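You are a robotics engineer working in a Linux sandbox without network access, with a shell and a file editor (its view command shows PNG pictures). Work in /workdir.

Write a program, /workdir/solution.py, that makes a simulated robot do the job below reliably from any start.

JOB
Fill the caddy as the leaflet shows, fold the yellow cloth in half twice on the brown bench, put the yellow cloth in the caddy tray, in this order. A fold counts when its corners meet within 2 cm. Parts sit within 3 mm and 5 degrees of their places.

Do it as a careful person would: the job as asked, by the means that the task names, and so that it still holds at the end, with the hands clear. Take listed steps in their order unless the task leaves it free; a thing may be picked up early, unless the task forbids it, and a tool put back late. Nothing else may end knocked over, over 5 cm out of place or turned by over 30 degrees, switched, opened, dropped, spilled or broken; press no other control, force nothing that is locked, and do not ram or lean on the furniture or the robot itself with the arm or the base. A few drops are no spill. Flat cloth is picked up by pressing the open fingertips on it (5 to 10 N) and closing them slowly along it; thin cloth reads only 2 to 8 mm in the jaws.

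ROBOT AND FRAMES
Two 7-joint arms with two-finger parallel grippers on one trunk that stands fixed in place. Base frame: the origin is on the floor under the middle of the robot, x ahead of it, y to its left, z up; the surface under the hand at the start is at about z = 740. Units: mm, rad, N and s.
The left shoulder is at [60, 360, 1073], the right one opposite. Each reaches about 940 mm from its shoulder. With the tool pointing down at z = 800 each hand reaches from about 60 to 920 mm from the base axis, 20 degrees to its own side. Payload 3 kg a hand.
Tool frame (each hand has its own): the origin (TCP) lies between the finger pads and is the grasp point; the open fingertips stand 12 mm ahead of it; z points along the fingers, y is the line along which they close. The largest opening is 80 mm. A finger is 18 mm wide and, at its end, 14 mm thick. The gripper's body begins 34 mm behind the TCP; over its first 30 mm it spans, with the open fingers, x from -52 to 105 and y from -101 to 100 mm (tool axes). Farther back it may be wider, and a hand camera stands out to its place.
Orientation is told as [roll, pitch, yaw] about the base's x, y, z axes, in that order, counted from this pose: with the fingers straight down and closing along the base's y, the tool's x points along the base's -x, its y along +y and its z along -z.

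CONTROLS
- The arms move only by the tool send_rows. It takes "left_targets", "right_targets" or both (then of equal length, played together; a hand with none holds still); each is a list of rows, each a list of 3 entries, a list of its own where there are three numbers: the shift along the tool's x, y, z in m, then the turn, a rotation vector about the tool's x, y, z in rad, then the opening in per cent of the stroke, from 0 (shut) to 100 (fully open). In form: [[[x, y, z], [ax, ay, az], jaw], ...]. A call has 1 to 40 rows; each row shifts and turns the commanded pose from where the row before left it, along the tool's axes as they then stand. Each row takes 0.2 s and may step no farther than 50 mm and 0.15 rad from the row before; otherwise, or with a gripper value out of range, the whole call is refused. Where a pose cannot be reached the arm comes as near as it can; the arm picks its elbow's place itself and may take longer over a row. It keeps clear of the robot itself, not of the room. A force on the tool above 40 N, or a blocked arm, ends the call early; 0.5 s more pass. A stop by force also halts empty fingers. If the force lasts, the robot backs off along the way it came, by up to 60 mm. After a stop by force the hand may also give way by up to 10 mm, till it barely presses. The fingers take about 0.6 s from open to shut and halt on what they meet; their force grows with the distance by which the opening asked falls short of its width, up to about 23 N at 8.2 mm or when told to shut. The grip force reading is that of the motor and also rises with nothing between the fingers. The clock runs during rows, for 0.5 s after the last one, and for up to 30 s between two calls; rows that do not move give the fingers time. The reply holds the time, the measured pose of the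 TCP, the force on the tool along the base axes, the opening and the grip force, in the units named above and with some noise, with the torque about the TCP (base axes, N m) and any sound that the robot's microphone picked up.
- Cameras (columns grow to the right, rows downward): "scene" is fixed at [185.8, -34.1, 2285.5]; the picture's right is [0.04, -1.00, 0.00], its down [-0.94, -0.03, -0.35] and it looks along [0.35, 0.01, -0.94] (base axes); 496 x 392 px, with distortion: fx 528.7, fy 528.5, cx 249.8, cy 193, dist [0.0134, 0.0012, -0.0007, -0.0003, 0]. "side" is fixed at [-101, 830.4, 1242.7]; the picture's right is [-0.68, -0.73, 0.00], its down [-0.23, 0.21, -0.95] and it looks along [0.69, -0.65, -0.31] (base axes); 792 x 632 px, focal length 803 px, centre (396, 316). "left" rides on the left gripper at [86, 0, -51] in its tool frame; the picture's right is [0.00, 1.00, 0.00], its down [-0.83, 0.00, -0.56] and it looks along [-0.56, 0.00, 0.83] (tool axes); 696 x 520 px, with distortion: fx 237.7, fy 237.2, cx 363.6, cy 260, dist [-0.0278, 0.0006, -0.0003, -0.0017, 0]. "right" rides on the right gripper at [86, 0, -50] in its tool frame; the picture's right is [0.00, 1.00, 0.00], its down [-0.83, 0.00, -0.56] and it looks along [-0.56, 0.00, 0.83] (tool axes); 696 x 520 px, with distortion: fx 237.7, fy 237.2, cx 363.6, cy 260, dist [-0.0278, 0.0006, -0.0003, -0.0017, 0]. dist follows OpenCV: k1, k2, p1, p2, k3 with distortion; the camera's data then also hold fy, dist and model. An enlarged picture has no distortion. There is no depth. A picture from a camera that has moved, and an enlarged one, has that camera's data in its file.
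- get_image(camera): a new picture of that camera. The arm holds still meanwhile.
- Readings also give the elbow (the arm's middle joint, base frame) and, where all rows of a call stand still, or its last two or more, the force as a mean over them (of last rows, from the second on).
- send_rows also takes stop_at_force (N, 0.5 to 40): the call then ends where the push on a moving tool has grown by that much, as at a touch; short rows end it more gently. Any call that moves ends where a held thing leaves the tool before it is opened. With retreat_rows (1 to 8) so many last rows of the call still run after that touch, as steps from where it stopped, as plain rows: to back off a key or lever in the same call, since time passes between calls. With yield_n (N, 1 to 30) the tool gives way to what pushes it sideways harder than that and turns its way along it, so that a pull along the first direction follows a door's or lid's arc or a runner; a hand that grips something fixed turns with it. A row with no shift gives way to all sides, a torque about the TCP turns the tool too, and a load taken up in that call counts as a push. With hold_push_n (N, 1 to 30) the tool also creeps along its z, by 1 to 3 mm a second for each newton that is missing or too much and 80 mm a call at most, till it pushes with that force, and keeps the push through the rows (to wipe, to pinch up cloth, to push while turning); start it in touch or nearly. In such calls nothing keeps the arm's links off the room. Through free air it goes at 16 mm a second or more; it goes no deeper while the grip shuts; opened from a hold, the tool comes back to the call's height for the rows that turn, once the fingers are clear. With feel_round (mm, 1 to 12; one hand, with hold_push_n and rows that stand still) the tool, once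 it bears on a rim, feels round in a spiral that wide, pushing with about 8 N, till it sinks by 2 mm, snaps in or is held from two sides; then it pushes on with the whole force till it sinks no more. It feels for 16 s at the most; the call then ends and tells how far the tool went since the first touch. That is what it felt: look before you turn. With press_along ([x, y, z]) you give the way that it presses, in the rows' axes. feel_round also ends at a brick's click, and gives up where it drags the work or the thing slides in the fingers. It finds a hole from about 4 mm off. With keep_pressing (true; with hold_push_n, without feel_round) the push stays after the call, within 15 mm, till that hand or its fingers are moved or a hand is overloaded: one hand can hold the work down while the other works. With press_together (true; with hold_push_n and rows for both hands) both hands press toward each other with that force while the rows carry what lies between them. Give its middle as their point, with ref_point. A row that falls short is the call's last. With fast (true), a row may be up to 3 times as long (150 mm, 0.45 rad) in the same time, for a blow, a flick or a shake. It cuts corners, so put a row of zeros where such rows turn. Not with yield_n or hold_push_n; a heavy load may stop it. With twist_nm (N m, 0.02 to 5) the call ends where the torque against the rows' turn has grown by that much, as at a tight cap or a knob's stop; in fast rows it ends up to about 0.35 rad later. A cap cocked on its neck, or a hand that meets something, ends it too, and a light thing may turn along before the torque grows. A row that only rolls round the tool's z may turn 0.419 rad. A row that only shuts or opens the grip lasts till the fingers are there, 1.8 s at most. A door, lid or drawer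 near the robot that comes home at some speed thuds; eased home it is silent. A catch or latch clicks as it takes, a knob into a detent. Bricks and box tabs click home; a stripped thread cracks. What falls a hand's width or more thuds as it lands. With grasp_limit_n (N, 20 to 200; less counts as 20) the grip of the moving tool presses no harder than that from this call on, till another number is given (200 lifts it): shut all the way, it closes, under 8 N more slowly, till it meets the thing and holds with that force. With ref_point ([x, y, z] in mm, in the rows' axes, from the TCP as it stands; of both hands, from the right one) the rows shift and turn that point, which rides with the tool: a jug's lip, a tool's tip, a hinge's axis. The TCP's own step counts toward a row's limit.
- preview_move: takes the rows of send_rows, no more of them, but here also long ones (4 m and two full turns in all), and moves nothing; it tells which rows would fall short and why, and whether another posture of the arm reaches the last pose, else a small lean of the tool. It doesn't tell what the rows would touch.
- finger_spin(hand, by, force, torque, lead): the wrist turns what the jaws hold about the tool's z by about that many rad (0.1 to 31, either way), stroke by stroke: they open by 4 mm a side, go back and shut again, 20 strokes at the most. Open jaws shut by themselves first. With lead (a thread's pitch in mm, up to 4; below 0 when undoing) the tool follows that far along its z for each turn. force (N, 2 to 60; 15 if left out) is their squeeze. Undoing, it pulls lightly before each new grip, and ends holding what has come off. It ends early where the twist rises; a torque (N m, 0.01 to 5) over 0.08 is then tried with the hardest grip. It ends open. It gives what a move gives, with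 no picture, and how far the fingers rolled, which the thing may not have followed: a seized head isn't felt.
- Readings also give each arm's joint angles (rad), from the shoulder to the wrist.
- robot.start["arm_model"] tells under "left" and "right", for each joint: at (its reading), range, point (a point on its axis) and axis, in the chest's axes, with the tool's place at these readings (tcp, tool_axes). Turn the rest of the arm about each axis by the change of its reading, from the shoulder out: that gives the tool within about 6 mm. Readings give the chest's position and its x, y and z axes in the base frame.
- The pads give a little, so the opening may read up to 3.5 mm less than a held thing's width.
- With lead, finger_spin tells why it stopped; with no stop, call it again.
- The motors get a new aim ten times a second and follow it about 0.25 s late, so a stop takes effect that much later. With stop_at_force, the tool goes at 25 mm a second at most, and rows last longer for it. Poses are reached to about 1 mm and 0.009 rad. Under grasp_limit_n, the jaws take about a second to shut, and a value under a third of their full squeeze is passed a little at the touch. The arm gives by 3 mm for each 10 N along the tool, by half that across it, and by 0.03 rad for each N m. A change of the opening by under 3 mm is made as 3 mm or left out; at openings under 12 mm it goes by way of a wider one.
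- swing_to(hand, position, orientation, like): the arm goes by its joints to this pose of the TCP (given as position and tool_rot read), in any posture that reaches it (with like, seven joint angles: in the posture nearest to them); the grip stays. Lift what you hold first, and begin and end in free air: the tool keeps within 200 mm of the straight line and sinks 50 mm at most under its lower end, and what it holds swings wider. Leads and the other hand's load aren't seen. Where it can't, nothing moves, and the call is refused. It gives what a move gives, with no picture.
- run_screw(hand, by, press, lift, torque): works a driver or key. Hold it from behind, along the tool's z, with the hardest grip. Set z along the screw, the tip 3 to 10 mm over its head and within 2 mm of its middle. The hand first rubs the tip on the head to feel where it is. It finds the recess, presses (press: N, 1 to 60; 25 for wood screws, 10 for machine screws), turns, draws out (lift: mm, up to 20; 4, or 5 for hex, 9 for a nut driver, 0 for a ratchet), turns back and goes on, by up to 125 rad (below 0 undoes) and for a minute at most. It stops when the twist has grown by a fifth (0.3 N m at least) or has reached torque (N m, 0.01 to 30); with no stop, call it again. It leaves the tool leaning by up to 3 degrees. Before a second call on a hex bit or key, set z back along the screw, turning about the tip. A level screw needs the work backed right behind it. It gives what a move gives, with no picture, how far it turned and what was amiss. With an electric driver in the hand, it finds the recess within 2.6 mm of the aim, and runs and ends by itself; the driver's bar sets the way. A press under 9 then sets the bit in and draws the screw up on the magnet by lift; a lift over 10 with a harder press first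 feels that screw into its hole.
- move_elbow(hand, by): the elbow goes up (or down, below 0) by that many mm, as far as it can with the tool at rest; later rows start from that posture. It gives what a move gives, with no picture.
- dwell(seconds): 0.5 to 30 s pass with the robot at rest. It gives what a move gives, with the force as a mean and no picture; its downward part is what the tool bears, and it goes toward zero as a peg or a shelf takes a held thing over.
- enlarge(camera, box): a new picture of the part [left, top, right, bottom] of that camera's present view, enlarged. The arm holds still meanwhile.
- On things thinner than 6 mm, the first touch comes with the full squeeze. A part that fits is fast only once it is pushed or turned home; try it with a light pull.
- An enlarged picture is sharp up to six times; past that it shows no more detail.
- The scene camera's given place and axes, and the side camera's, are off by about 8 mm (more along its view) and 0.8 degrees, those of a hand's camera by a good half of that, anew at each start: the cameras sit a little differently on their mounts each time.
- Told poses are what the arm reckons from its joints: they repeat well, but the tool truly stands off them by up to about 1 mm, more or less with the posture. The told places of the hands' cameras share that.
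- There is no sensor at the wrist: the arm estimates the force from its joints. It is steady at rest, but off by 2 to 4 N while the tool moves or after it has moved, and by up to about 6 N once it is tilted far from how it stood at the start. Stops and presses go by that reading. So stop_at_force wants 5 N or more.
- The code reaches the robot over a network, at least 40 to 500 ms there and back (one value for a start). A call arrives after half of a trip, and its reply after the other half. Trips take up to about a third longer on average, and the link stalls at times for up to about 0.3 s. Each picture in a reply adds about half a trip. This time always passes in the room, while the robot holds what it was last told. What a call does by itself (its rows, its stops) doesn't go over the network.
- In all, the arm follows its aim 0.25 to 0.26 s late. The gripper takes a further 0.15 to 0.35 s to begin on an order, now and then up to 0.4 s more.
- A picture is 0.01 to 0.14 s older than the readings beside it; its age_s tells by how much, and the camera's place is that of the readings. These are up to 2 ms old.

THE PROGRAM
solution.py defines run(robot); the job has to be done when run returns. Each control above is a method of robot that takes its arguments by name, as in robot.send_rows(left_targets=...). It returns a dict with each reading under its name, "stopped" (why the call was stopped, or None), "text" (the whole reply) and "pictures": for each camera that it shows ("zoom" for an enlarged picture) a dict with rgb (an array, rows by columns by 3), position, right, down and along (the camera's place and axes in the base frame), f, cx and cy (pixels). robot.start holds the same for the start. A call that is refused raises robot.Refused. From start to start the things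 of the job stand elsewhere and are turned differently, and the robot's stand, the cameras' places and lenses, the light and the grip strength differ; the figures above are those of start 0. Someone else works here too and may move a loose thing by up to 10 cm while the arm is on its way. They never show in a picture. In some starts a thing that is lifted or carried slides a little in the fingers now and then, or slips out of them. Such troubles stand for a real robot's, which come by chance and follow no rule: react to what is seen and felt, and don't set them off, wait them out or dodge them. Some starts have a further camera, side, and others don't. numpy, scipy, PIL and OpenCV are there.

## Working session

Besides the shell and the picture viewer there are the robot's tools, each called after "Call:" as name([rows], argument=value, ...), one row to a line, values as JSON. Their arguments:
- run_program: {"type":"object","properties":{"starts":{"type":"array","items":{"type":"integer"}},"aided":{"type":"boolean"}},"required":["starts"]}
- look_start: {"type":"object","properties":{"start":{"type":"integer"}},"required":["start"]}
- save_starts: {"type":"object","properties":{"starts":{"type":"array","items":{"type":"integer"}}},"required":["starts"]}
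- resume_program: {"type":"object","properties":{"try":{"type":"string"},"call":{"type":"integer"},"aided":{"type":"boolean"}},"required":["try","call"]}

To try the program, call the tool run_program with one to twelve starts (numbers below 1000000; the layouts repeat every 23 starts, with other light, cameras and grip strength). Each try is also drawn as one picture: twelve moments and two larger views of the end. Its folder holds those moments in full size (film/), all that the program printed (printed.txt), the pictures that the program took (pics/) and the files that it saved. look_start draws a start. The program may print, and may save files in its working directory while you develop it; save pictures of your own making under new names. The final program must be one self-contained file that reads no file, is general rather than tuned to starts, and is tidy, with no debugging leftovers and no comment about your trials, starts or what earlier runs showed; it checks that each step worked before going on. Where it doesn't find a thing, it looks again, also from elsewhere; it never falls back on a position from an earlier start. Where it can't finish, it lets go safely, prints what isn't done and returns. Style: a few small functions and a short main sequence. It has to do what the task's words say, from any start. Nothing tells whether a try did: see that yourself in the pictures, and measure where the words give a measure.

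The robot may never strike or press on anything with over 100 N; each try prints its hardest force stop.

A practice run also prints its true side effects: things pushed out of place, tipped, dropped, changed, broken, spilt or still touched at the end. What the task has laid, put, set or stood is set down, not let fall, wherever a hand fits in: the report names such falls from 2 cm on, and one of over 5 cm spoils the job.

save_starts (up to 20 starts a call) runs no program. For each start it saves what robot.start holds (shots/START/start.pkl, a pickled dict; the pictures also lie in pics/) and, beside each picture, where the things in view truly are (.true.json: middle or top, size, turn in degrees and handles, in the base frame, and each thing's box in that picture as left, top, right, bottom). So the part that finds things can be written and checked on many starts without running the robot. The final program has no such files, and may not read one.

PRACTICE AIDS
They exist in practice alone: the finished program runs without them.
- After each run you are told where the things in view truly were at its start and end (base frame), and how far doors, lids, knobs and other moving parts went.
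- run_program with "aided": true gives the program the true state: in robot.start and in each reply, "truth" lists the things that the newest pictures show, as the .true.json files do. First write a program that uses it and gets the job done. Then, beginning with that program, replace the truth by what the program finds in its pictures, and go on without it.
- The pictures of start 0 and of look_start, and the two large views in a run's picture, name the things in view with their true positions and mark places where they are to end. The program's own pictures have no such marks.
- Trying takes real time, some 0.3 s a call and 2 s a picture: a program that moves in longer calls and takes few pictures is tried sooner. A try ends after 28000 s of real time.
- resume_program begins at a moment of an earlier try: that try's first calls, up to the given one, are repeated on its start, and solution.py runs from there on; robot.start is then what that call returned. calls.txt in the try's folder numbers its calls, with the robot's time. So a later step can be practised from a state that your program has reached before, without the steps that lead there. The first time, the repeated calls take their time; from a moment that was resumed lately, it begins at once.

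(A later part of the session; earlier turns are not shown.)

```bash
cd /workdir; sed -n 312,322p dev/fill.py; sed -n 1,300p dev/cloth.py
```

```text
def lifts(scene, part):
    """(merit, hand, height, position, axes, how it is then held) for grips on a fallen part; those that can stand it up count most."""
    foot, own = scene.poses[part]
    near, heading = surroundings(scene, part, foot), yaw_of("left", own)
    for hand, yaw, tilt in product(HANDS, np.arange(0, 6, np.pi / (1 + 2 * (own[2, 2] > 0.98))), np.radians([-42, -34, -20, 0, 14, 26])):
        axes, found = aim(heading + yaw, tilt), []
        for height in part.grips():
            position = grip_point(part, foot, own, height)
            held = in_tool(position, axes, foot, own)


# ---------------------------------------------------------------- seeing the cloth

SIZE = 314.0
TRAY = vec(60, 0, -19.5)


def heading_of(left, right):
    """The direction that is forward for two hands at these points."""
    return np.arctan2(right[0] - left[0], left[1] - right[1])


class Outline:
    """The cloth's outline on a level, from one view: its rim in steps of 2 mm, and how deep points lie inside it."""

    def __init__(self, view, near, level=BENCH, reach=400):
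        self.eye, self.level, self.origin = view.eye, level, at(near, level + 2) - vec(reach, reach, 0)
        ground = self.origin + grid(np.arange(2 * reach), np.arange(2 * reach))
        mask = (sample(yellow(view), view.pixels(ground)) > 0.5).astype(np.uint8).reshape(2 * reach, -1)
        contours = cv2.findContours(cv2.morphologyEx(mask, cv2.MORPH_OPEN, np.ones((2, 2))), cv2.RETR_EXTERNAL, cv2.CHAIN_APPROX_NONE)[0]
        contour = max(contours, key=cv2.contourArea, default=np.zeros((1, 1, 2), np.int32))
        self.area = cv2.contourArea(contour)
        if self.area < 5000:
            raise Trouble("the cloth was not seen")
        mask = cv2.drawContours(0 * mask, [contour], 0, 1, -1)
        self.inside = cv2.distanceTransform(mask, cv2.DIST_L2, 5)
        self.points = ground[mask.ravel() > 0][::37]
        self.middle = self.points.mean(0)
        rim = gaussian_filter1d(contour[:, 0, ::-1].astype(float), 1.5, axis=0, mode="wrap")
        run = np.r_[0, np.cumsum(norm(np.diff(rim, axis=0)))]
        steps = np.arange(0, run[-1], 2)
        self.rim = self.origin + np.column_stack([np.interp(steps, run, rim[:, 0]), np.interp(steps, run, rim[:, 1]), 0 * steps])
        self.whole = view.shows(view.pixels(self.rim + 6 * unit(self.rim - self.middle))).all()

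    def depth(self, points):
        return sample(self.inside, (points - self.origin)[..., 1::-1])

    def still_in(self, view):
        """Whether another view shows the cloth where it was, at one of the heights that it may have."""
        points = self.points[self.depth(self.points) > 6]
        pixels = view.pixels(points + np.linspace(0, 0.15, 4)[:, None, None] * (self.eye - points))
        found = sample(yellow(view), pixels).max(0)[view.shows(pixels).all(0)]
        log("still", found.mean(), len(found))
        return found.sum() >= 0.92 * len(found)

    def angles(self, chord):
        """The inner angle (degrees) at each point of the rim, between chords of this length."""
        a, b = (unit(np.roll(self.rim, k * chord // 2, 0) - self.rim) for k in (-1, 1))
        return np.degrees(np.arccos(np.clip((a * b).sum(1), -1, 1))) + 180 * (self.depth(self.rim + 5 * unit(a + b)) < 1)

    def tips(self):
        """The places where the rim turns sharply outward, each with its likeness to a free corner."""
        near, far = self.angles(20), self.angles(44)
        sharp = np.flatnonzero((near < 148) & (near == minimum_filter1d(near, 25, mode="wrap")))
        return [(self.rim[i], np.exp(-((near[i] - 94) / 22) ** 2 - ((far[i] - 92) / 22) ** 2)) for i in sharp]

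    def corners(self):
        """Near left, near right, far right and far left corner."""
        return vec(*[self.rim[(self.rim @ ahead(k * np.pi / 4)).argmax()] for k in (3, -3, -1, 1)])

    def oblong(self, widths, lengths):
        """Whether it is four-sided, with its sides across and along the base's x within these ranges."""
        c = self.corners()
        sides = norm(c - np.roll(c, -1, 0))
        fill = self.area / (norm(np.cross(c[0] - c[2], c[1] - c[3])) / 2)
        log("oblong", sides, round(fill, 3))
        return all(a < side < b for side, (a, b) in zip(sides, [widths, lengths] * 2)) and 0.95 < fill < 1.11

    def lies_open(self, drooping):
        """Whether it is spread out, with a whole straight edge and its two corners toward the robot."""
        left, right = self.corners()[:2]
        inward = ahead(heading_of(left, right))
        if drooping:
            return abs(norm(left - right) - SIZE + 5) < 15 and self.area > 0.68 * SIZE ** 2 and inward[0] > 0.9
        free = [max((like for tip, like in self.tips() if norm(tip - corner) < 8), default=0) for corner in (left, right)]
        straight = self.depth(np.linspace(left, right, 12)[1:-1] + 12 * inward).min() > 1 and ((self.rim - left) @ inward).min() > -14
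        log("open", round(norm(left - right)), np.round(free, 2), straight, round(self.area / SIZE ** 2, 2))
        return straight and min(free) > 0.35 and abs(norm(left - right) - SIZE) < 9 and self.area > 0.72 * SIZE ** 2 and inward[0] > 0.9

    def spots_near(self, hand, point, heading, front):
        """(cost, place, closing direction) for the spots near the point at which both open fingertips stand on the cloth."""
        spots = point + square(75, 1.5)
        for closing in heading + np.radians([0, -22, 22, -45, 45, -68, 68, -90, 90]):
            outward = SIDE[hand] * ahead(closing + np.pi / 2)
            pads = spots[:, None] + (PINCH / 2 + 7) * vec(-1, 0, 1)[:, None] * ahead(closing)
            fits = (self.depth(pads) > 8).all(1) & (self.depth(pads + 8 * outward) > 7).all(1) & (pads[..., 0] > front + 6).all(1)
            cost = np.where(fits, norm(spots - point) + 16 * abs(closing - heading), np.inf)
            if fits.any() and abs(closing) < 1.9:
                yield cost.min(), at(spots[cost.argmin()], self.level), closing


def stagger(view, cloth, k):
    """How far apart the layers' corners lie at the outline's k-th corner, as the shadows under their edges show it."""
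    corners = cloth.corners()
    ways = unit(corners[[k - 1, k + 1]] - corners[k])
    runs, offsets, slopes = np.arange(16, 52.0), np.arange(-20, 40, 0.25), np.arange(-0.2, 0.21, 0.025)
    across = (offsets[:, None, None] + slopes[:, None] * (runs - 8))[..., None]
    steps = []
    for along, inward in (ways, ways[::-1]):
        pixels = view.pixels(corners[k] + runs[:, None] * along + across * inward)
        light = np.log(sample(view.soft[..., :2].sum(2), pixels) + 20)
        rise = np.median(gaussian_filter1d(light, 2, axis=0, order=1), 2).max(1)
        on_cloth = np.median(sample(yellow(view), pixels), 2).max(1) > 0.5
        edges = offsets[(rise > 0.012) & (rise == maximum_filter1d(rise, 13)) & np.roll(on_cloth, -6)]
        steps.append(np.ptp(edges) if len(edges) else 0.0)
        log("edges", edges)
    return norm(vec(*steps))


def see_cloth(bot, scene, near):
    """The cloth's outline from above; the left hand looks where it is expected, then round about."""
    withdraw(bot, "right")
    for around in (None, None, 0, None, 300, None, -300, None):
        place = near if around is None else scene.lane(180) + [0, around, 0]
        follow(bot, [{"left": raised(bot, 140)["left"]}] + [{"left": viewpoint("left", place - [30, 0, 0], 0.0, 1080)}] * 2)
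        try:
            cloth = Outline(bot.look("left"), place)
            near = cloth.middle
            if norm(near[:2] - place[:2]) < 150:
                cloth = Outline(bot.look("left", near + 1.15 * (cloth.rim - near)), near, reach=300)
                log("SEEN", round(cloth.area / SIZE ** 2, 2), cloth.whole, trc(bot))
                if cloth.whole:
                    return cloth
        except Trouble:
            pass
    raise Trouble("the cloth was not found")


# ---------------------------------------------------------------- pinching and laying the cloth

PINCH = 52.0


def tool_at(tip, axes, opening=0.0):
    """The tool's pose with the lowest edge of its fingertips at the height of tip."""
    return tip - 12 * axes[:, 2] + (9 * abs(axes[2, 0]) + (opening / 2 + 14) * abs(axes[2, 1])) * UP, axes, opening


def cloth_axes(hand, closing, tilt, lean=0.0):
    """Tool axes that close in this direction, with the wrist tilted outward and leaning back."""
    return turn(-lean * ahead(closing + np.pi / 2)) @ aim(closing - SIDE[hand] * np.pi / 2, tilt)


def stances(hand, scene, spots):
    """(cost, (place, closing direction, tilt), pose) for the ways in which the hand can stand on these spots, the best first."""
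    balls, found = scene.fixtures(), []
    for cost, place, closing in spots:
        for tilt in np.arange(-0.5, 0.4, 0.07):
            pose = tool_at(place, cloth_axes(hand, closing, tilt))[:2]
            spare = min(spare_reach(hand, *pose), clearance(*pose, HULL, balls), 18)
            if spare > 4:
                found.append((cost + 25 * abs(tilt - 0.15) - 1.5 * spare, (place, closing, tilt), pose))
    return sorted(found, key=lambda f: f[0])


def arms_apart(poses):
    """Whether neither wrist comes under the other arm, and the hands have room."""
    wrists = {h: (position - 207 * axes[:, 2])[:2] for h, (position, axes) in poses.items()}
    arms = {h: np.linspace(wrists[h], shoulder(h)[:2], 30) for h in HANDS}
    return all(norm(arms[h] - wrists[other(h)]).min() > 150 for h in HANDS) and room_between(*poses.values()) > 14


def pairings(choices):
    """Grips for both hands out of each one's stances, the best first."""
    for pair in sorted(product(*choices), key=lambda pair: pair[0][0] + pair[1][0]):
        if arms_apart({h: stance[2] for h, stance in zip(HANDS, pair)}):
            yield {h: stance[1] for h, stance in zip(HANDS, pair)}


def standing(grips, height, opening):
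    """The hands' poses this high over their grips {hand: (place, closing direction, tilt)}."""
    return {h: tool_at(place + height * UP, cloth_axes(h, closing, tilt), opening) for h, (place, closing, tilt) in grips.items()}


def paths(poses):
    return {h: [pose[h] for pose in poses] for h in poses[0]}


def holds_cloth(bot, hand):
    return bot.jaw[hand] == 0 and bot.gap(hand) > 0.8


def follow(bot, poses, within=12, **options):
    """Moves through poses {hand: (position, axes, opening)}, and checks that the hands arrive and keep what they held."""
    holding = [h for h in poses[0] if holds_cloth(bot, h) and poses[-1][h][2] == 0]
    stopped = bot.both(paths(poses), **options)
    if not all(holds_cloth(bot, h) for h in holding):
        raise Trouble("the cloth slipped out")
    if max(norm(bot.pos(h) - pose[0]) for h, pose in poses[-1].items()) > within:
        log("SHORT", {h: (bot.pos(h), pose[0]) for h, pose in poses[-1].items()}, re.findall(r"\(row.*", bot.state["text"]))
        raise Trouble(f"a hand did not get there: {stopped}")


def raised(bot, height):
    return {h: (at(bot.pos(h), max(bot.pos(h)[2], BENCH + height)), None, bot.jaw[h]) for h in HANDS}


def withdraw(bot, hand):
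    """Takes a hand up and away to its side, turning it only when it is clear of the other."""
    up = at(bot.pos(hand), max(bot.pos(hand)[2], BENCH + 150))
    away = up + 130 * unit(at(parked(hand)[0] - up, 0)) + 60 * UP
    if norm(up - parked(hand)[0]) > 20:
        path = [(up, None, max(bot.jaw[hand], 26)), (away, None, None), parked(hand)]
        bot.move(hand, *path)
        if norm(bot.pos(hand) - parked(hand)[0]) > 20:
            bot.move(other(hand), (bot.pos(other(hand)) + 170 * UP, None, None))
            follow(bot, [{hand: pose} for pose in path[1:]])


def press(bot, hands, openings):
    """Runs the fingers through the openings while their tips press on the cloth; goes on from where a stop left them."""
    for _ in range(3):
        if not bot.play({h: [[[0, 0, 0], [0, 0, 0], opening / 0.8] for opening in openings] for h in hands}, hold_push_n=11):
            break
        openings = [opening for opening in openings if opening < max(map(bot.gap, hands))] or [0]


def check_unmoved(bot, hand, cloth):
    if not cloth.still_in(bot.look(hand)):
        raise Trouble("the cloth has been moved")


def pinch(bot, cloth, grips):
    """Pinches up the cloth where it was seen; if a hand comes up empty, the pleats are spread out again."""
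    hands = list(grips)
    log("AT", *[f"{g[0][0]:.0f} {g[0][1]:.0f} {np.cos(g[1]):.2f} {np.sin(g[1]):.2f}" for g in grips.values()])
    check_unmoved(bot, hands[0], cloth)
    follow(bot, [standing(grips, 12, PINCH)] * 2, step=30)
    press(bot, hands, [PINCH] * 4 + list(np.linspace(PINCH, 0, 8)) + [0])
    bot.both(paths([standing(grips, z, 0) for z in (8, 20, 20)]))
    log("pinched", gaps(bot), trc(bot))
    if not all(holds_cloth(bot, h) for h in hands):
        bot.both(paths([standing(grips, 6, 0)]))
        press(bot, hands, [0] * 3 + list(np.linspace(6, PINCH, 7)) + [PINCH] * 2)
        bot.both(paths([standing(grips, z, PINCH) for z in (20, 130)]))
        raise Trouble("the pinch did not take")


class Hold:
    """Both hands on the cloth, side by side: the ways to their grips and from there to a place over the bench's front."""

    TILT = 0.25

    def __init__(self, grips, front):
        self.grips, self.front = grips, front
        left, right = (grips[h][0] for h in HANDS)
        self.span, middle, heading = norm(left - right) - 2, (left + right) / 2, heading_of(left, right)
        near = HANDS[int(heading < 0)]
        self.approach = [standing(grips, z, PINCH) for z in (150, 130, 130)]
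        self.approach[0][near] = self.approach[0][near][0] + 110 * SIDE[near] * ahead(heading + np.pi / 2), *self.approach[0][near][1:]
        self.lift = [standing({h: (self.side(h, at(middle + t * (front - middle), BENCH), (1 - t) * heading), (1 - t) * closing, tilt + t * (self.TILT - tilt))
                               for h, (_, closing, tilt) in grips.items()}, max(t * (front[2] - BENCH), 220), 0)
                     for t in np.linspace(0, 1, 7)]
        self.way = paths(self.approach + [standing(grips, 0, PINCH)] + self.lift)

    def side(self, hand, middle, heading=0.0):
        return middle + SIDE[hand] * self.span / 2 * ahead(heading + np.pi / 2)

    def pose(self, middle, lean=0.0, opening=0.0):
        return {h: tool_at(self.side(h, middle), cloth_axes(h, 0, self.TILT, lean), opening) for h in HANDS}

    def stretch(self, bot):
        """Draws the hands apart till the cloth between them is taut."""
        self.span = 410.0
        follow(bot, [self.pose(self.front)], within=np.inf, step=2.5, stop_at_force=6)
        self.span = norm(np.subtract(*[bot.pos(h) + 12 * bot.rot(h)[:, 2] for h in HANDS])) - 7
        log("stretched", round(self.span), gaps(bot), trc(bot))


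# ---------------------------------------------------------------- opening the cloth out

def tip_pairs(cloth, held, doubt):
    """Pairs of tips by which to lift the cloth, the most promising first; doubt shuffles them.

    A heap is best taken by its two ends, anything wider by the free corners of a long edge, away from where it was last held."""
    heap, pairs = cloth.area < 0.33 * SIZE ** 2, []
    for (a, a_free), (b, b_free) in permutations(cloth.tips(), 2):
        heading, length = heading_of(a, b), norm(a - b)
        beside = (cloth.points - a) @ ahead(heading)
        outside = min((beside > 0).mean(), (beside < 0).mean())
        again = sum(min((norm(p[:2] - place[:2]) for place, _ in held.values()), default=100) < 75 for p in (a, b))
        merit = (length + 0.5 * norm(vec(a, b) - cloth.middle).sum()) / SIZE + 0.25 * (a_free + b_free) - 0.3 * again * cloth.area / SIZE ** 2
        if abs(heading) < 1.85 and length > 170 and (heap or length < SIZE + 25):
            pairs.append((merit - 0.3 * (again > 1) - 0.05 * abs(heading) - (0 if heap else 3 * outside) + CHANCE.normal(0, 0.04 * doubt), a, b))
    pairs.sort(key=lambda p: -p[0])
    log("pairs", [(round(p[0], 2), *p[1][:2].round(), *p[2][:2].round()) for p in pairs[:4]])
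    return [tips for merit, *tips in pairs[:5] if merit > pairs[0][0] - 0.4]


def opening_holds(scene, cloth, pairs, held, doubt):
    """Holds near the pairs of tips. Where an edge is too short, its corner is turned in on the side that last felt thicker."""
    thick = max(held, key=lambda h: held[h][1]) if len(held) > 1 and np.ptp([gap for _, gap in held.values()]) > 0.4 else None
    for tips in pairs:
        heading, length = heading_of(*tips), norm(tips[0] - tips[1])
        flap = np.clip(SIZE - length - 14, 0, 60) * (cloth.area > 0.6 * SIZE ** 2 and abs(heading) < 0.5)
        aims = [tip - SIDE[h] * ahead(heading + np.pi / 2) * flap * (h == thick) + CHANCE.uniform(0, 5 * min(doubt, 4)) * unit(cloth.middle - tip)
                for h, tip in zip(HANDS, tips)]
        choices = [stances(h, scene, cloth.spots_near(h, aim_at, heading, scene.front)) for h, aim_at in zip(HANDS, aims)]
        log("flap", thick, round(flap))
```

```bash
cd /workdir; sed -n 300,600p dev/cloth.py; cat dev/dbg.py dev/e3.py dev/e4.py dev/quick.py dev/c17.py
```

```text
        log("flap", thick, round(flap))
        for grips in islice(pairings(choices), 0, 20, 6):
            yield Hold(grips, scene.lane(70, length) + 315 * UP)


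def spread(bot, scene, cloth, hold):
    """Lifts the cloth with both hands, stretches it, and draws it over the bench's front edge.

    Returns {hand: (where it let go, the thickness that it held)}."""
    log("hold", {h: (g[0][:2].round(), round(np.degrees(g[1])), round(g[2], 2)) for h, g in hold.grips.items()})
    follow(bot, hold.approach)
    pinch(bot, cloth, hold.grips)
    follow(bot, hold.lift, step=35)
    hold.stretch(bot)
    front, late, end, stroke = (scene.lane(x, hold.span + 15) + z * UP for x, z in ((-80, 315), (158, 40), (245, 10), (285, 7)))
    follow(bot, [hold.pose(front)] * 4, step=24)
    follow(bot, [hold.pose(front - 168 * UP), hold.pose(late, 0.12), hold.pose(end, 0.25)], within=40, step=24)
    held = {h: (hold.side(h, end + [25, 0, 0]), bot.gap(h)) for h in HANDS}
    log("laid", gaps(bot), trc(bot))
    bot.both({h: [(None, None, 26)] for h in HANDS})
    bot.both(paths([hold.pose(stroke, 0.25, 26)]), step=14)
    follow(bot, [raised(bot, 140)], within=40)
    return held


def drag_out(bot, scene, hand):
    """Lifts the cloth with the one hand that holds it, and lays it out along the bench; returns where it let go."""
    withdraw(bot, other(hand))
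    stations = [at(bot.pos(hand), max(bot.pos(hand)[2], BENCH + 330)), scene.lane(90) + [0, -150, 400], scene.lane(130) + [0, 215, 30]]
    poses = [{hand: (*within_reach(hand, place, aim(bearing(hand, place), 0.35)), 0)} for place in stations]
    follow(bot, [{hand: raised(bot, 120)[hand]}] + poses, step=30)
    bot.grip(hand, 60)
    return {hand: (bot.pos(hand), 0)}


def shake_out(bot, scene, cloth, places):
    """Takes the cloth with one hand, at the first of the places that it reaches, and lays it anew."""
    for place, hand in product(places, HANDS):
        spots = cloth.spots_near(hand, place, bearing(hand, place) + SIDE[hand] * 0.8, scene.front)
        for _, grip, _ in stances(hand, scene, spots)[:12:6]:
            approach = [{other(hand): parked(other(hand)), **standing({hand: grip}, z, PINCH)} for z in (170, 140, 0)]
            if bot.reaches(paths(approach)):
                log("shake")
                follow(bot, approach[:2])
                pinch(bot, cloth, {hand: grip})
                return drag_out(bot, scene, hand)
    raise Trouble("the cloth is out of reach")


def open_out(bot, scene, cloth, held, doubt):
    """One step toward a flat cloth; doubt counts the steps that have not helped. Returns where the hands let go."""
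    pairs = [] if cloth.area < 0.4 * SIZE ** 2 and doubt % 3 == 2 else tip_pairs(cloth, held, doubt)
    hold = next((hold for hold in opening_holds(scene, cloth, pairs, held, doubt) if bot.reaches(hold.way)), None)
    if hold:
        return spread(bot, scene, cloth, hold)
    last = np.mean([cloth.middle] + [place for place, _ in held.values()], 0)
    tips = sorted(cloth.tips(), key=lambda tip: -norm(tip[0] - last) - CHANCE.uniform(0, 60) - 40 * tip[1])
    return shake_out(bot, scene, cloth, [tip for tip, _ in tips] + [cloth.middle])


# ---------------------------------------------------------------- folding and stowing

ELBOW_OUT = [-0.3, 0.7, 0.6, 2.4, -2.4, 0.7, 1.0]


def slide(bot, cloth, poses):
    """Presses the fingertips lightly on the cloth at the first of the poses, and slides it along the others."""
    def lifted(pose, height):
        return {h: (position + height * UP, axes, opening) for h, (position, axes, opening) in pose.items()}

    follow(bot, [lifted(poses[0], 140)] * 2)
    check_unmoved(bot, "left", cloth)
    follow(bot, [lifted(poses[0], 14)] * 2, step=30)
    rows = bot.rows(paths([lifted(pose, 14) for pose in poses[1:]]), 9, 0.09)
    rest = [[[0, 0, 0], [0, 0, 0], poses[0]["left"][2] / 0.8]]
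    bot.play({h: 7 * rest + rows[h] + 2 * rest for h in rows}, hold_push_n=9)
    bot.both(paths([lifted(poses[-1], 120)]))
    log("slid", trc(bot))


def steer(bot, cloth, way):
    """Slides the folded cloth with the open left hand through [(place, yaw), ...]; returns the last place."""
    slide(bot, cloth, [{"left": tool_at(at(place, BENCH), aim(yaw), 80)} for place, yaw in way])
    return way[-1][0]


def turn_round(bot, scene, cloth):
    """Turns the doubled cloth by a right angle, so that its open side is on the left; returns where it then lies."""
    heading, square_on = heading_of(*cloth.corners()[:2]), -np.pi / 2 - 0.035
    return steer(bot, cloth, [(cloth.middle, heading), (scene.lane(180, 200), heading), (scene.lane(180, 200), square_on),
                              (scene.lane(175, 137), square_on)])


def is_doubled(cloth):
    return norm(np.subtract(*cloth.corners()[:2])) < 0.75 * SIZE


def overhang_for(cloth):
    """How far the cloth is to stand out over the bench's front: the thicker it is, the less it droops."""
    return 22.0 if cloth.area < 0.37 * SIZE ** 2 else 18.0


def slide_out(bot, scene, cloth):
    """Slides the cloth till its near edge overhangs the bench's front; returns where it then lies."""
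    near = cloth.corners()[:2]
    heading = heading_of(*near)
    if is_doubled(cloth):
        return steer(bot, cloth, [(near.mean(0) + 60 * ahead(heading), heading), (scene.lane(60 - overhang_for(cloth), 137), 0)])
    outward = (norm(near[0] - near[1]) / 2 - 16) * vec(1, -1)[:, None]
    ends = (near.mean(0) + 42 * ahead(heading), heading), (scene.lane(42 - overhang_for(cloth)), 0)
    slide(bot, cloth, [{h: tool_at(at(point, BENCH), cloth_axes(h, yaw, 0.17)) for h, point in zip(HANDS, middle + outward * ahead(yaw + np.pi / 2))}
                       for middle, yaw in ends])
    return scene.lane(130)


def overhangs(scene, cloth):
    """Whether the cloth's near edge is ready to be taken from the front."""
    left, right = cloth.corners()[:2]
    log("overhang", round(scene.front - left[0], 1), round(scene.front - right[0], 1))
    spare = scene.front - vec(left[0], right[0]) - overhang_for(cloth) + 2
    return (np.abs(spare) < overhang_for(cloth) - vec(13.5, 11.5)).all() and right[1] > scene.caddy[1] + 205


def clipping(points, height, lean, opening=0.0):
    """Poses of hands that lean back, with the tips of their lower fingers this high over the points {hand: point}."""
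    ys = [point[1] for point in points.values()]
    tilts = {h: (0.15 * (np.ptp(ys) < 150) - SIDE[h] * np.mean(ys) / 1200) * (len(points) > 1) for h in points}
    axes = {h: cloth_axes(h, 0, tilts[h], lean) for h in points}
    shift = opening / 2 * vec(np.cos(lean), 0, np.sin(lean))
    return {h: (at(point, BENCH + height) + shift - 12 * axes[h][:, 2], axes[h], opening) for h, point in points.items()}


def shifted(points, x, outward=0.0):
    return {h: point + [x, SIDE[h] * outward, 0] for h, point in points.items()}


def clip(bot, cloth, points, leans):
    """Takes an edge that overhangs the bench by its faces, hand by hand: the lower finger lifts it, the upper one closes on it.

    Returns the lean, out of those given, that the arms allow."""
    for hand, (position, axes, _) in list(clipping(shifted(points, -60), 150, leans[0], 64).items())[::-1]:
        bot.swing(hand, position + [0, 50 * SIDE[hand], 0], axes, ELBOW_OUT)
    check_unmoved(bot, "right", cloth)
    ways = {lean: [clipping(shifted(points, x), -30, lean, 64) for x in (-55, -6)] for lean in leans}
    lean = next((lean for lean in leans if bot.reaches(paths(ways[lean]))), None)
    if lean is None:
        raise Trouble("the edge of the cloth is out of reach")
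    follow(bot, ways[lean][:1] * 2)
    follow(bot, ways[lean][1:] * 2, step=15)
    for hand in points:
        follow(bot, [{hand: clipping(points, 3, lean, 54)[hand]}] * 2, step=10)
        follow(bot, [{hand: clipping(points, 3, lean, opening)[hand]} for opening in (44, 34, 24, 15, 7, 0, 0, 0)])
        log("posture", hand, vec(*bot.state[hand + "_joint angles"]), bot.state[hand + "_elbow"], bot.pos(hand) - clipping(points, 3, lean)[hand][0])
    log("clipped", lean, gaps(bot), [p[:2].round(1) for p in points.values()], trc(bot))
    return lean


def unclip(bot, points, height, lean):
    follow(bot, [clipping(points, height, lean, 28)] * 4)
    follow(bot, [clipping(shifted(points, -50), height - 4, lean - 0.2, 28)], within=30, step=10)
    follow(bot, [clipping(shifted(points, -60, 20), 150, 0.4, 28)])


def fold(bot, scene, cloth):
    """Lifts the cloth by its overhanging end, draws the other end onto the bench, and lays the first back on it.

    Returns where it then lies."""
    doubled, corners = is_doubled(cloth), cloth.corners()[:2]
    along, inset = unit(cloth.corners()[[3, 2]] - corners), vec((0, -16, 0), (0, 32 if doubled else 16, 0))
    depth = (scene.front - 3 - corners[:, :1]) / along[:, :1]
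    clips = dict(zip(HANDS, corners + depth * along + inset))
    log("depth", depth.ravel(), corners[:, :2].round(1).tolist())
    lean = clip(bot, cloth, clips, (0.7, 0.6, 0.5))
    if min(map(bot.gap, HANDS)) < (2.4 if doubled else 1.0):
        unclip(bot, clips, 3, lean)
        raise Trouble("a layer was left out")
    follow(bot, [clipping(clips, 40, lean), clipping(shifted(clips, -20), 200, 0.4), clipping(shifted(clips, -67), 290, 0.3)]
           + [clipping(shifted(clips, -67), 200, 0.3)] * 3, step=20, spin=0.1)
    log("hang", gaps(bot), trc(bot))
    follow(bot, [clipping(shifted(clips, 163), 90, 0.4), clipping(shifted(clips, 282 if doubled else 298), 47, 0.5)], within=25, step=18)
    follow(bot, [clipping(shifted(clips, 185), 138, 0.17)] * 2, within=25, step=14, spin=0.08)
    under = vec(*[Outline(bot.look(h), clips[h], reach=125).corners()[k] for k, h in enumerate(HANDS)])
    log("apex", under[:, :2].round(1).tolist(), gaps(bot), trc(bot))
    if norm(under - corners - [40, 0, 0]).max() > 55:
        under = corners + [40, 0, 0]
    fall_back = vec(10.5, 2, 0) if doubled else vec(10, 4, 0)
    left, right = under + (inset + depth * [1, 0, 0] + fall_back) @ turn(heading_of(*under) * UP).T
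    goal = {"left": right + min(norm(left - right), norm(clips["left"] - clips["right"]) + 2) * unit(left - right), "right": right}
    follow(bot, [clipping(shifted(goal, 70), 90, 0.5), clipping(shifted(goal, 20), 45, lean)] + [clipping(goal, 18, lean)] * 2, step=12, spin=0.08)
    log("laid", gaps(bot), [p[:2].round(1) for p in goal.values()], [(bot.pos(h) - clipping(goal, 18, lean)[h][0]).round(1) for h in HANDS], trc(bot))
    unclip(bot, goal, 18, lean)
    return under.mean(0) + [80, 0, 0]


def clip_point(cloth):
    """Where the near edge of the twice folded cloth is taken: beside its open corner."""
    left, right = cloth.corners()[:2]
    return left + 45 * unit(right - left)


def into_tray(scene, y, z, lean, opening=0.0):
    """The right hand's pose, turned to face left, with the tip of its lower finger over the tray."""
    tray = scene.caddy + scene.caddy_axes @ TRAY - [35, 0, 0]
    tilt = np.clip((12 - min(spare_reach("right", tray + [0, dy, 30], aim(np.pi)) for dy in (-90, 190))) / 170, 0, 0.25)
    axes = turn([lean, 0, 0]) @ aim(np.pi, -tilt)
    return {"right": (tray + [0, y, z] + opening / 2 * vec(0, np.cos(lean), np.sin(lean)) - 12 * axes[:, 2], axes, opening)}


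def stow(bot, scene, cloth):
    """Takes all layers of the folded cloth where it overhangs the bench, and draws it over the tray's left wall."""
    point = {"right": vec(scene.front - 3, clip_point(cloth)[1], BENCH)}
    withdraw(bot, "left")
    lean = clip(bot, cloth, point, (0.8, 0.7, 0.6))
    if bot.gap("right") < 3.6:
        unclip(bot, point, 3, lean)
        raise Trouble("a layer was left out")
    follow(bot, [clipping(point, 40, lean), clipping(shifted(point, 40), 210, 0.1)] + [into_tray(scene, 190, 205, 0.1)] * 4, step=18, spin=0.11)
    log("hang", gaps(bot), trc(bot))
    way = (190, 150, 0.1), (130, 115, 0.15), (70, 78, 0.2), (-5, 36, 0.25), (-50, 17, 0.25), (-50, 17, 0.25)
    follow(bot, [into_tray(scene, *place) for place in way], step=12)
    log("laid", gaps(bot), trc(bot))
    follow(bot, [into_tray(scene, -50, 17, 0.25, 22)] * 4)
    follow(bot, [into_tray(scene, *place, 22) for place in ((-74, 30, 0.25), (-85, 60, 0.25), (-85, 180, 0.1))], step=10)
    return scene.lane(160)


def see_tray(bot, scene):
    """The outline of the cloth in the tray."""
    tray = scene.caddy + scene.caddy_axes @ TRAY
    follow(bot, [{"right": viewpoint("right", tray + [20, 0, 0], np.pi, 1000, 60)}] * 2)
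    cloth = Outline(bot.look("right", tray + square(130, 130)), tray, tray[2] + 4, 200)
    log("TRAY", rel(bot))
    return cloth


def corners_meet(bot, cloth):
    """Looks closely at the open corner of the twice folded cloth, on the bench or in the tray."""
    hand, k, offset, yaw = ("left", 0, (-15, 15, 85), -np.pi / 4) if cloth.level == BENCH else ("right", 1, (-25, 35, 165), np.pi / 2)
    corner = cloth.corners()[k]
    follow(bot, [{hand: (*within_reach(hand, corner + offset, aim(yaw)), 80)}] * 2)
    apart = stagger(bot.look(hand, corner + 0.25 * (cloth.middle - corner) + square(45, 45)), cloth, k)
    log("CLOSE", round(apart, 1), rel(bot))
    return apart < 18 or DEV_NO_REDO


def recover(bot, scene):
    """Lays down whatever cloth a hand still holds; returns where it let go."""
    for hand in HANDS:
        if holds_cloth(bot, hand):
            try:
                return drag_out(bot, scene, hand)
            except Trouble as trouble:
                log("TROUBLE in recover", trouble)
    return {}


WHOLE, HALF = (SIZE - 24, SIZE + 14), (SIZE / 2 - 22, SIZE / 2 + 16)


def next_step(bot, scene, cloth, folds, tries):
    """What is to be done next with a cloth that has got so many folds; it is opened out unless it looks as they should leave it."""
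    if folds == 1 and cloth.oblong(WHOLE, HALF):
        return turn_round
    if folds == 0 and cloth.lies_open(drooping=tries > 0) or folds == 1 and cloth.oblong(HALF, WHOLE):
        return fold if overhangs(scene, cloth) else slide_out
    if folds == 2 and cloth.oblong(HALF, HALF) and (tries > 0 or corners_meet(bot, cloth)):
        return stow if overhangs(scene, cloth) else slide_out
    return open_out


def fold_and_stow(bot, scene):
    """Opens the cloth out, folds it twice and puts it in the tray; looks after each step, and starts over where one has failed."""
    folds, tries, near, held, best, doubt = None, 0, scene.cloth, {}, 0, 0
    for _ in range(STEPS):
        cloth, near = see_cloth(bot, scene, near), scene.lane(160)
        try:
            step = next_step(bot, scene, cloth, folds, tries) if tries < 6 else open_out
            log("STATE", folds, step.__name__, tries, doubt, rel(bot))
            tries += 1
            if step == open_out:
                folds, tries = 0, 0
                best, doubt = (cloth.area, 0) if cloth.area > 1.06 * best else (0.95 * best, doubt + 1)
                held = open_out(bot, scene, cloth, held, doubt)
                continue
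            near = step(bot, scene, cloth)
            if step == fold:
                folds, tries, held, best = folds + 1, 0, {}, 0
            if step == stow:
                folds, cloth = None, see_tray(bot, scene)
                if cloth.oblong(HALF, HALF) and corners_meet(bot, cloth):
                    return
                held, near = shake_out(bot, scene, cloth, [cloth.middle]), scene.lane(160)
        except Trouble as trouble:
            log("TROUBLE", trouble, gaps(bot), trc(bot))
            held = recover(bot, scene) or held
    raise Trouble("the cloth is not folded")


STEPS = 40
DEV_NO_REDO = False


# ---- dev only
import pickle, traceback, time, re
LOG = []
VIEWS = []
BOT = [None]
np.set_printoptions(suppress=True, linewidth=200, precision=2)


def log(*a):
    LOG.append(f"[{BOT[0].state['time_s']:.0f} c{BOT[0].calls}] " + " ".join(str(x) for x in a).replace("array", "").replace("np.float64", "").replace("np.float32", ""))
    open("log.txt", "w").write("\n".join(LOG) + "\n")


def truth(bot, key):
    for t in bot.state.get("truth") or []:
        if t["name"].endswith(key):
            return t


def tr(bot, part):
    t = truth(bot, part.name.split()[-1])
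    return t and f"TRUE {t['centre']} tilt {t['tilt']} z {t['foot_top_z']}"


def trc(bot):
    t = truth(bot, "cloth")
    return t and f"TRUE {[[int(x) for x in c] for c in t['own_corners']]} open {t['lies_open']} top {t['top_z']}"


def gaps(bot):
    return [round(bot.gap(h), 1) for h in HANDS]


def rel(bot):
    if not truth(bot, "cloth"):
        return None
    c = vec(*truth(bot, "cloth")["own_corners"])
    d = norm(c[:, None, :2] - c[:, :2])
    return f"HALF {np.sort(d, 1)[:, 1].max():.0f} MISS {d.max():.0f} {c.astype(int).tolist()}"


_call, _look, _init = Bot.call, Bot.look, Bot.__init__


def call_(self, name, **args):
    r = _call(self, name, **args)
    self.calls += 1
    if r.get("stopped") and "as much as was asked" not in r["stopped"]:
        log("STOPPED", r["stopped"][:200])
    return r


def look_(self, *a, **k):
    v = _look(self, *a, **k)
    pic = dict(v.picture)
    pic["rgb"] = cv2.imencode(".png", pic["rgb"])[1]
    VIEWS.append(dict(pic=pic, hand=v.hand, tool=v.tool, mount=self.mount.get(v.hand), mounts=dict(self.mount), truth=self.state.get("truth"), call=self.calls, t=self.state["time_s"]))
    return v


def init_(self, robot):
    self.calls = 0
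    BOT[0] = self
    _init(self, robot)


Bot.call, Bot.look, Bot.__init__ = call_, look_, init_
_run = run


def run(robot):
    t0 = time.time()
    try:
        _run(robot)
    except Exception:
        log(traceback.format_exc())
        print(traceback.format_exc()[-60:])
    log("real", round(time.time() - t0))
    pickle.dump(VIEWS, open("views.pkl", "wb"))


def run(robot):
    bot, scene = Bot(robot), Scene()
    calibrate_cameras(bot, scene, survey(bot, scene))
    find_front(bot, scene)
    fill_caddy(bot, scene)
    bot.look("right")


# dev: let each part fall once on its way, to practise the recovery
_go = go
DROP = {}
RNG = []


def go(bot, hand, *path, **options):
    part = DEV_PART[0] if DEV_PART else None
    if options.get("step") == 30 and DROP.get(part):
        DROP[part] = False
        k = int(len(path) * RNG[0].uniform(0.15, 0.92))
        bot.move(hand, *path[:k], *[(p, a, 80) for p, a, _ in path[k:k + 3]], step=30)
        log("DROPPED", path[k][0])
        raise Trouble("dropped")
    return _go(bot, hand, *path, **options)


def run(robot):
    t0 = time.time()
    bot, scene = Bot(robot), Scene()
    RNG.append(np.random.default_rng(int(bot.state["pictures"]["left"]["rgb"].sum())))
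    calibrate_cameras(bot, scene, survey(bot, scene))
    find_front(bot, scene)
    for part in list(PARTS):
        DROP[part] = RNG[0].uniform() < 0.7 and time.time() - t0 < 1500
        try:
            put_in(bot, scene, part)
        except Trouble as t:
            log("GIVEUP", t)
            print(t)
            scene.seated.append(part)
        if time.time() - t0 > 2200:
            break
    bot.look("right")


# ---- dev only: throw the parts off the bench
def quick_clear(bot, scene):
    calibrate_cameras(bot, scene, survey(bot, scene))
    y0 = max(0, scene.caddy[1] + 390)
    for part, foot in sorted(scene.feet.items(), key=lambda f: -f[0].height):
        if foot[1] > y0 + 420:
            continue
        hand = "left"
        for tilt in (0.15, 0.3, 0.45, 0.6, 0.7):
            axes = aim(bearing(hand, foot), tilt)
            if spare_reach(hand, foot + part.hold * UP, axes) > 5:
                break
        bot.both({"left": [(at(foot, 920), axes, 80)], "right": [parked("right")]}, step=140, spin=0.4, fast=True)
        bot.move(hand, (foot + part.hold * UP, axes, 80))
        bot.grip(hand, 0)
        bot.move(hand, (at(foot, 980), None, None), (vec(400, 560, 980), aim(), None), step=140, spin=0.4, fast=True)
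        bot.grip(hand, 80)
    scene.feet = {p: at(scene.hole(p), SEAT) for p in PARTS}
    scene.seated = list(PARTS)


def corners(bot):
    return vec(*truth(bot, "cloth")["own_corners"])


_open_out = open_out
T0 = []


def open_out(*a):
    if time.time() - T0[0] > 1650:
        raise Exception("out of time")
    return _open_out(*a)


def run(robot):
    T0.append(time.time())
    bot = Bot(robot)
    scene = Scene()
    quick_clear(bot, scene)
    fold_and_stow(bot, scene)
```

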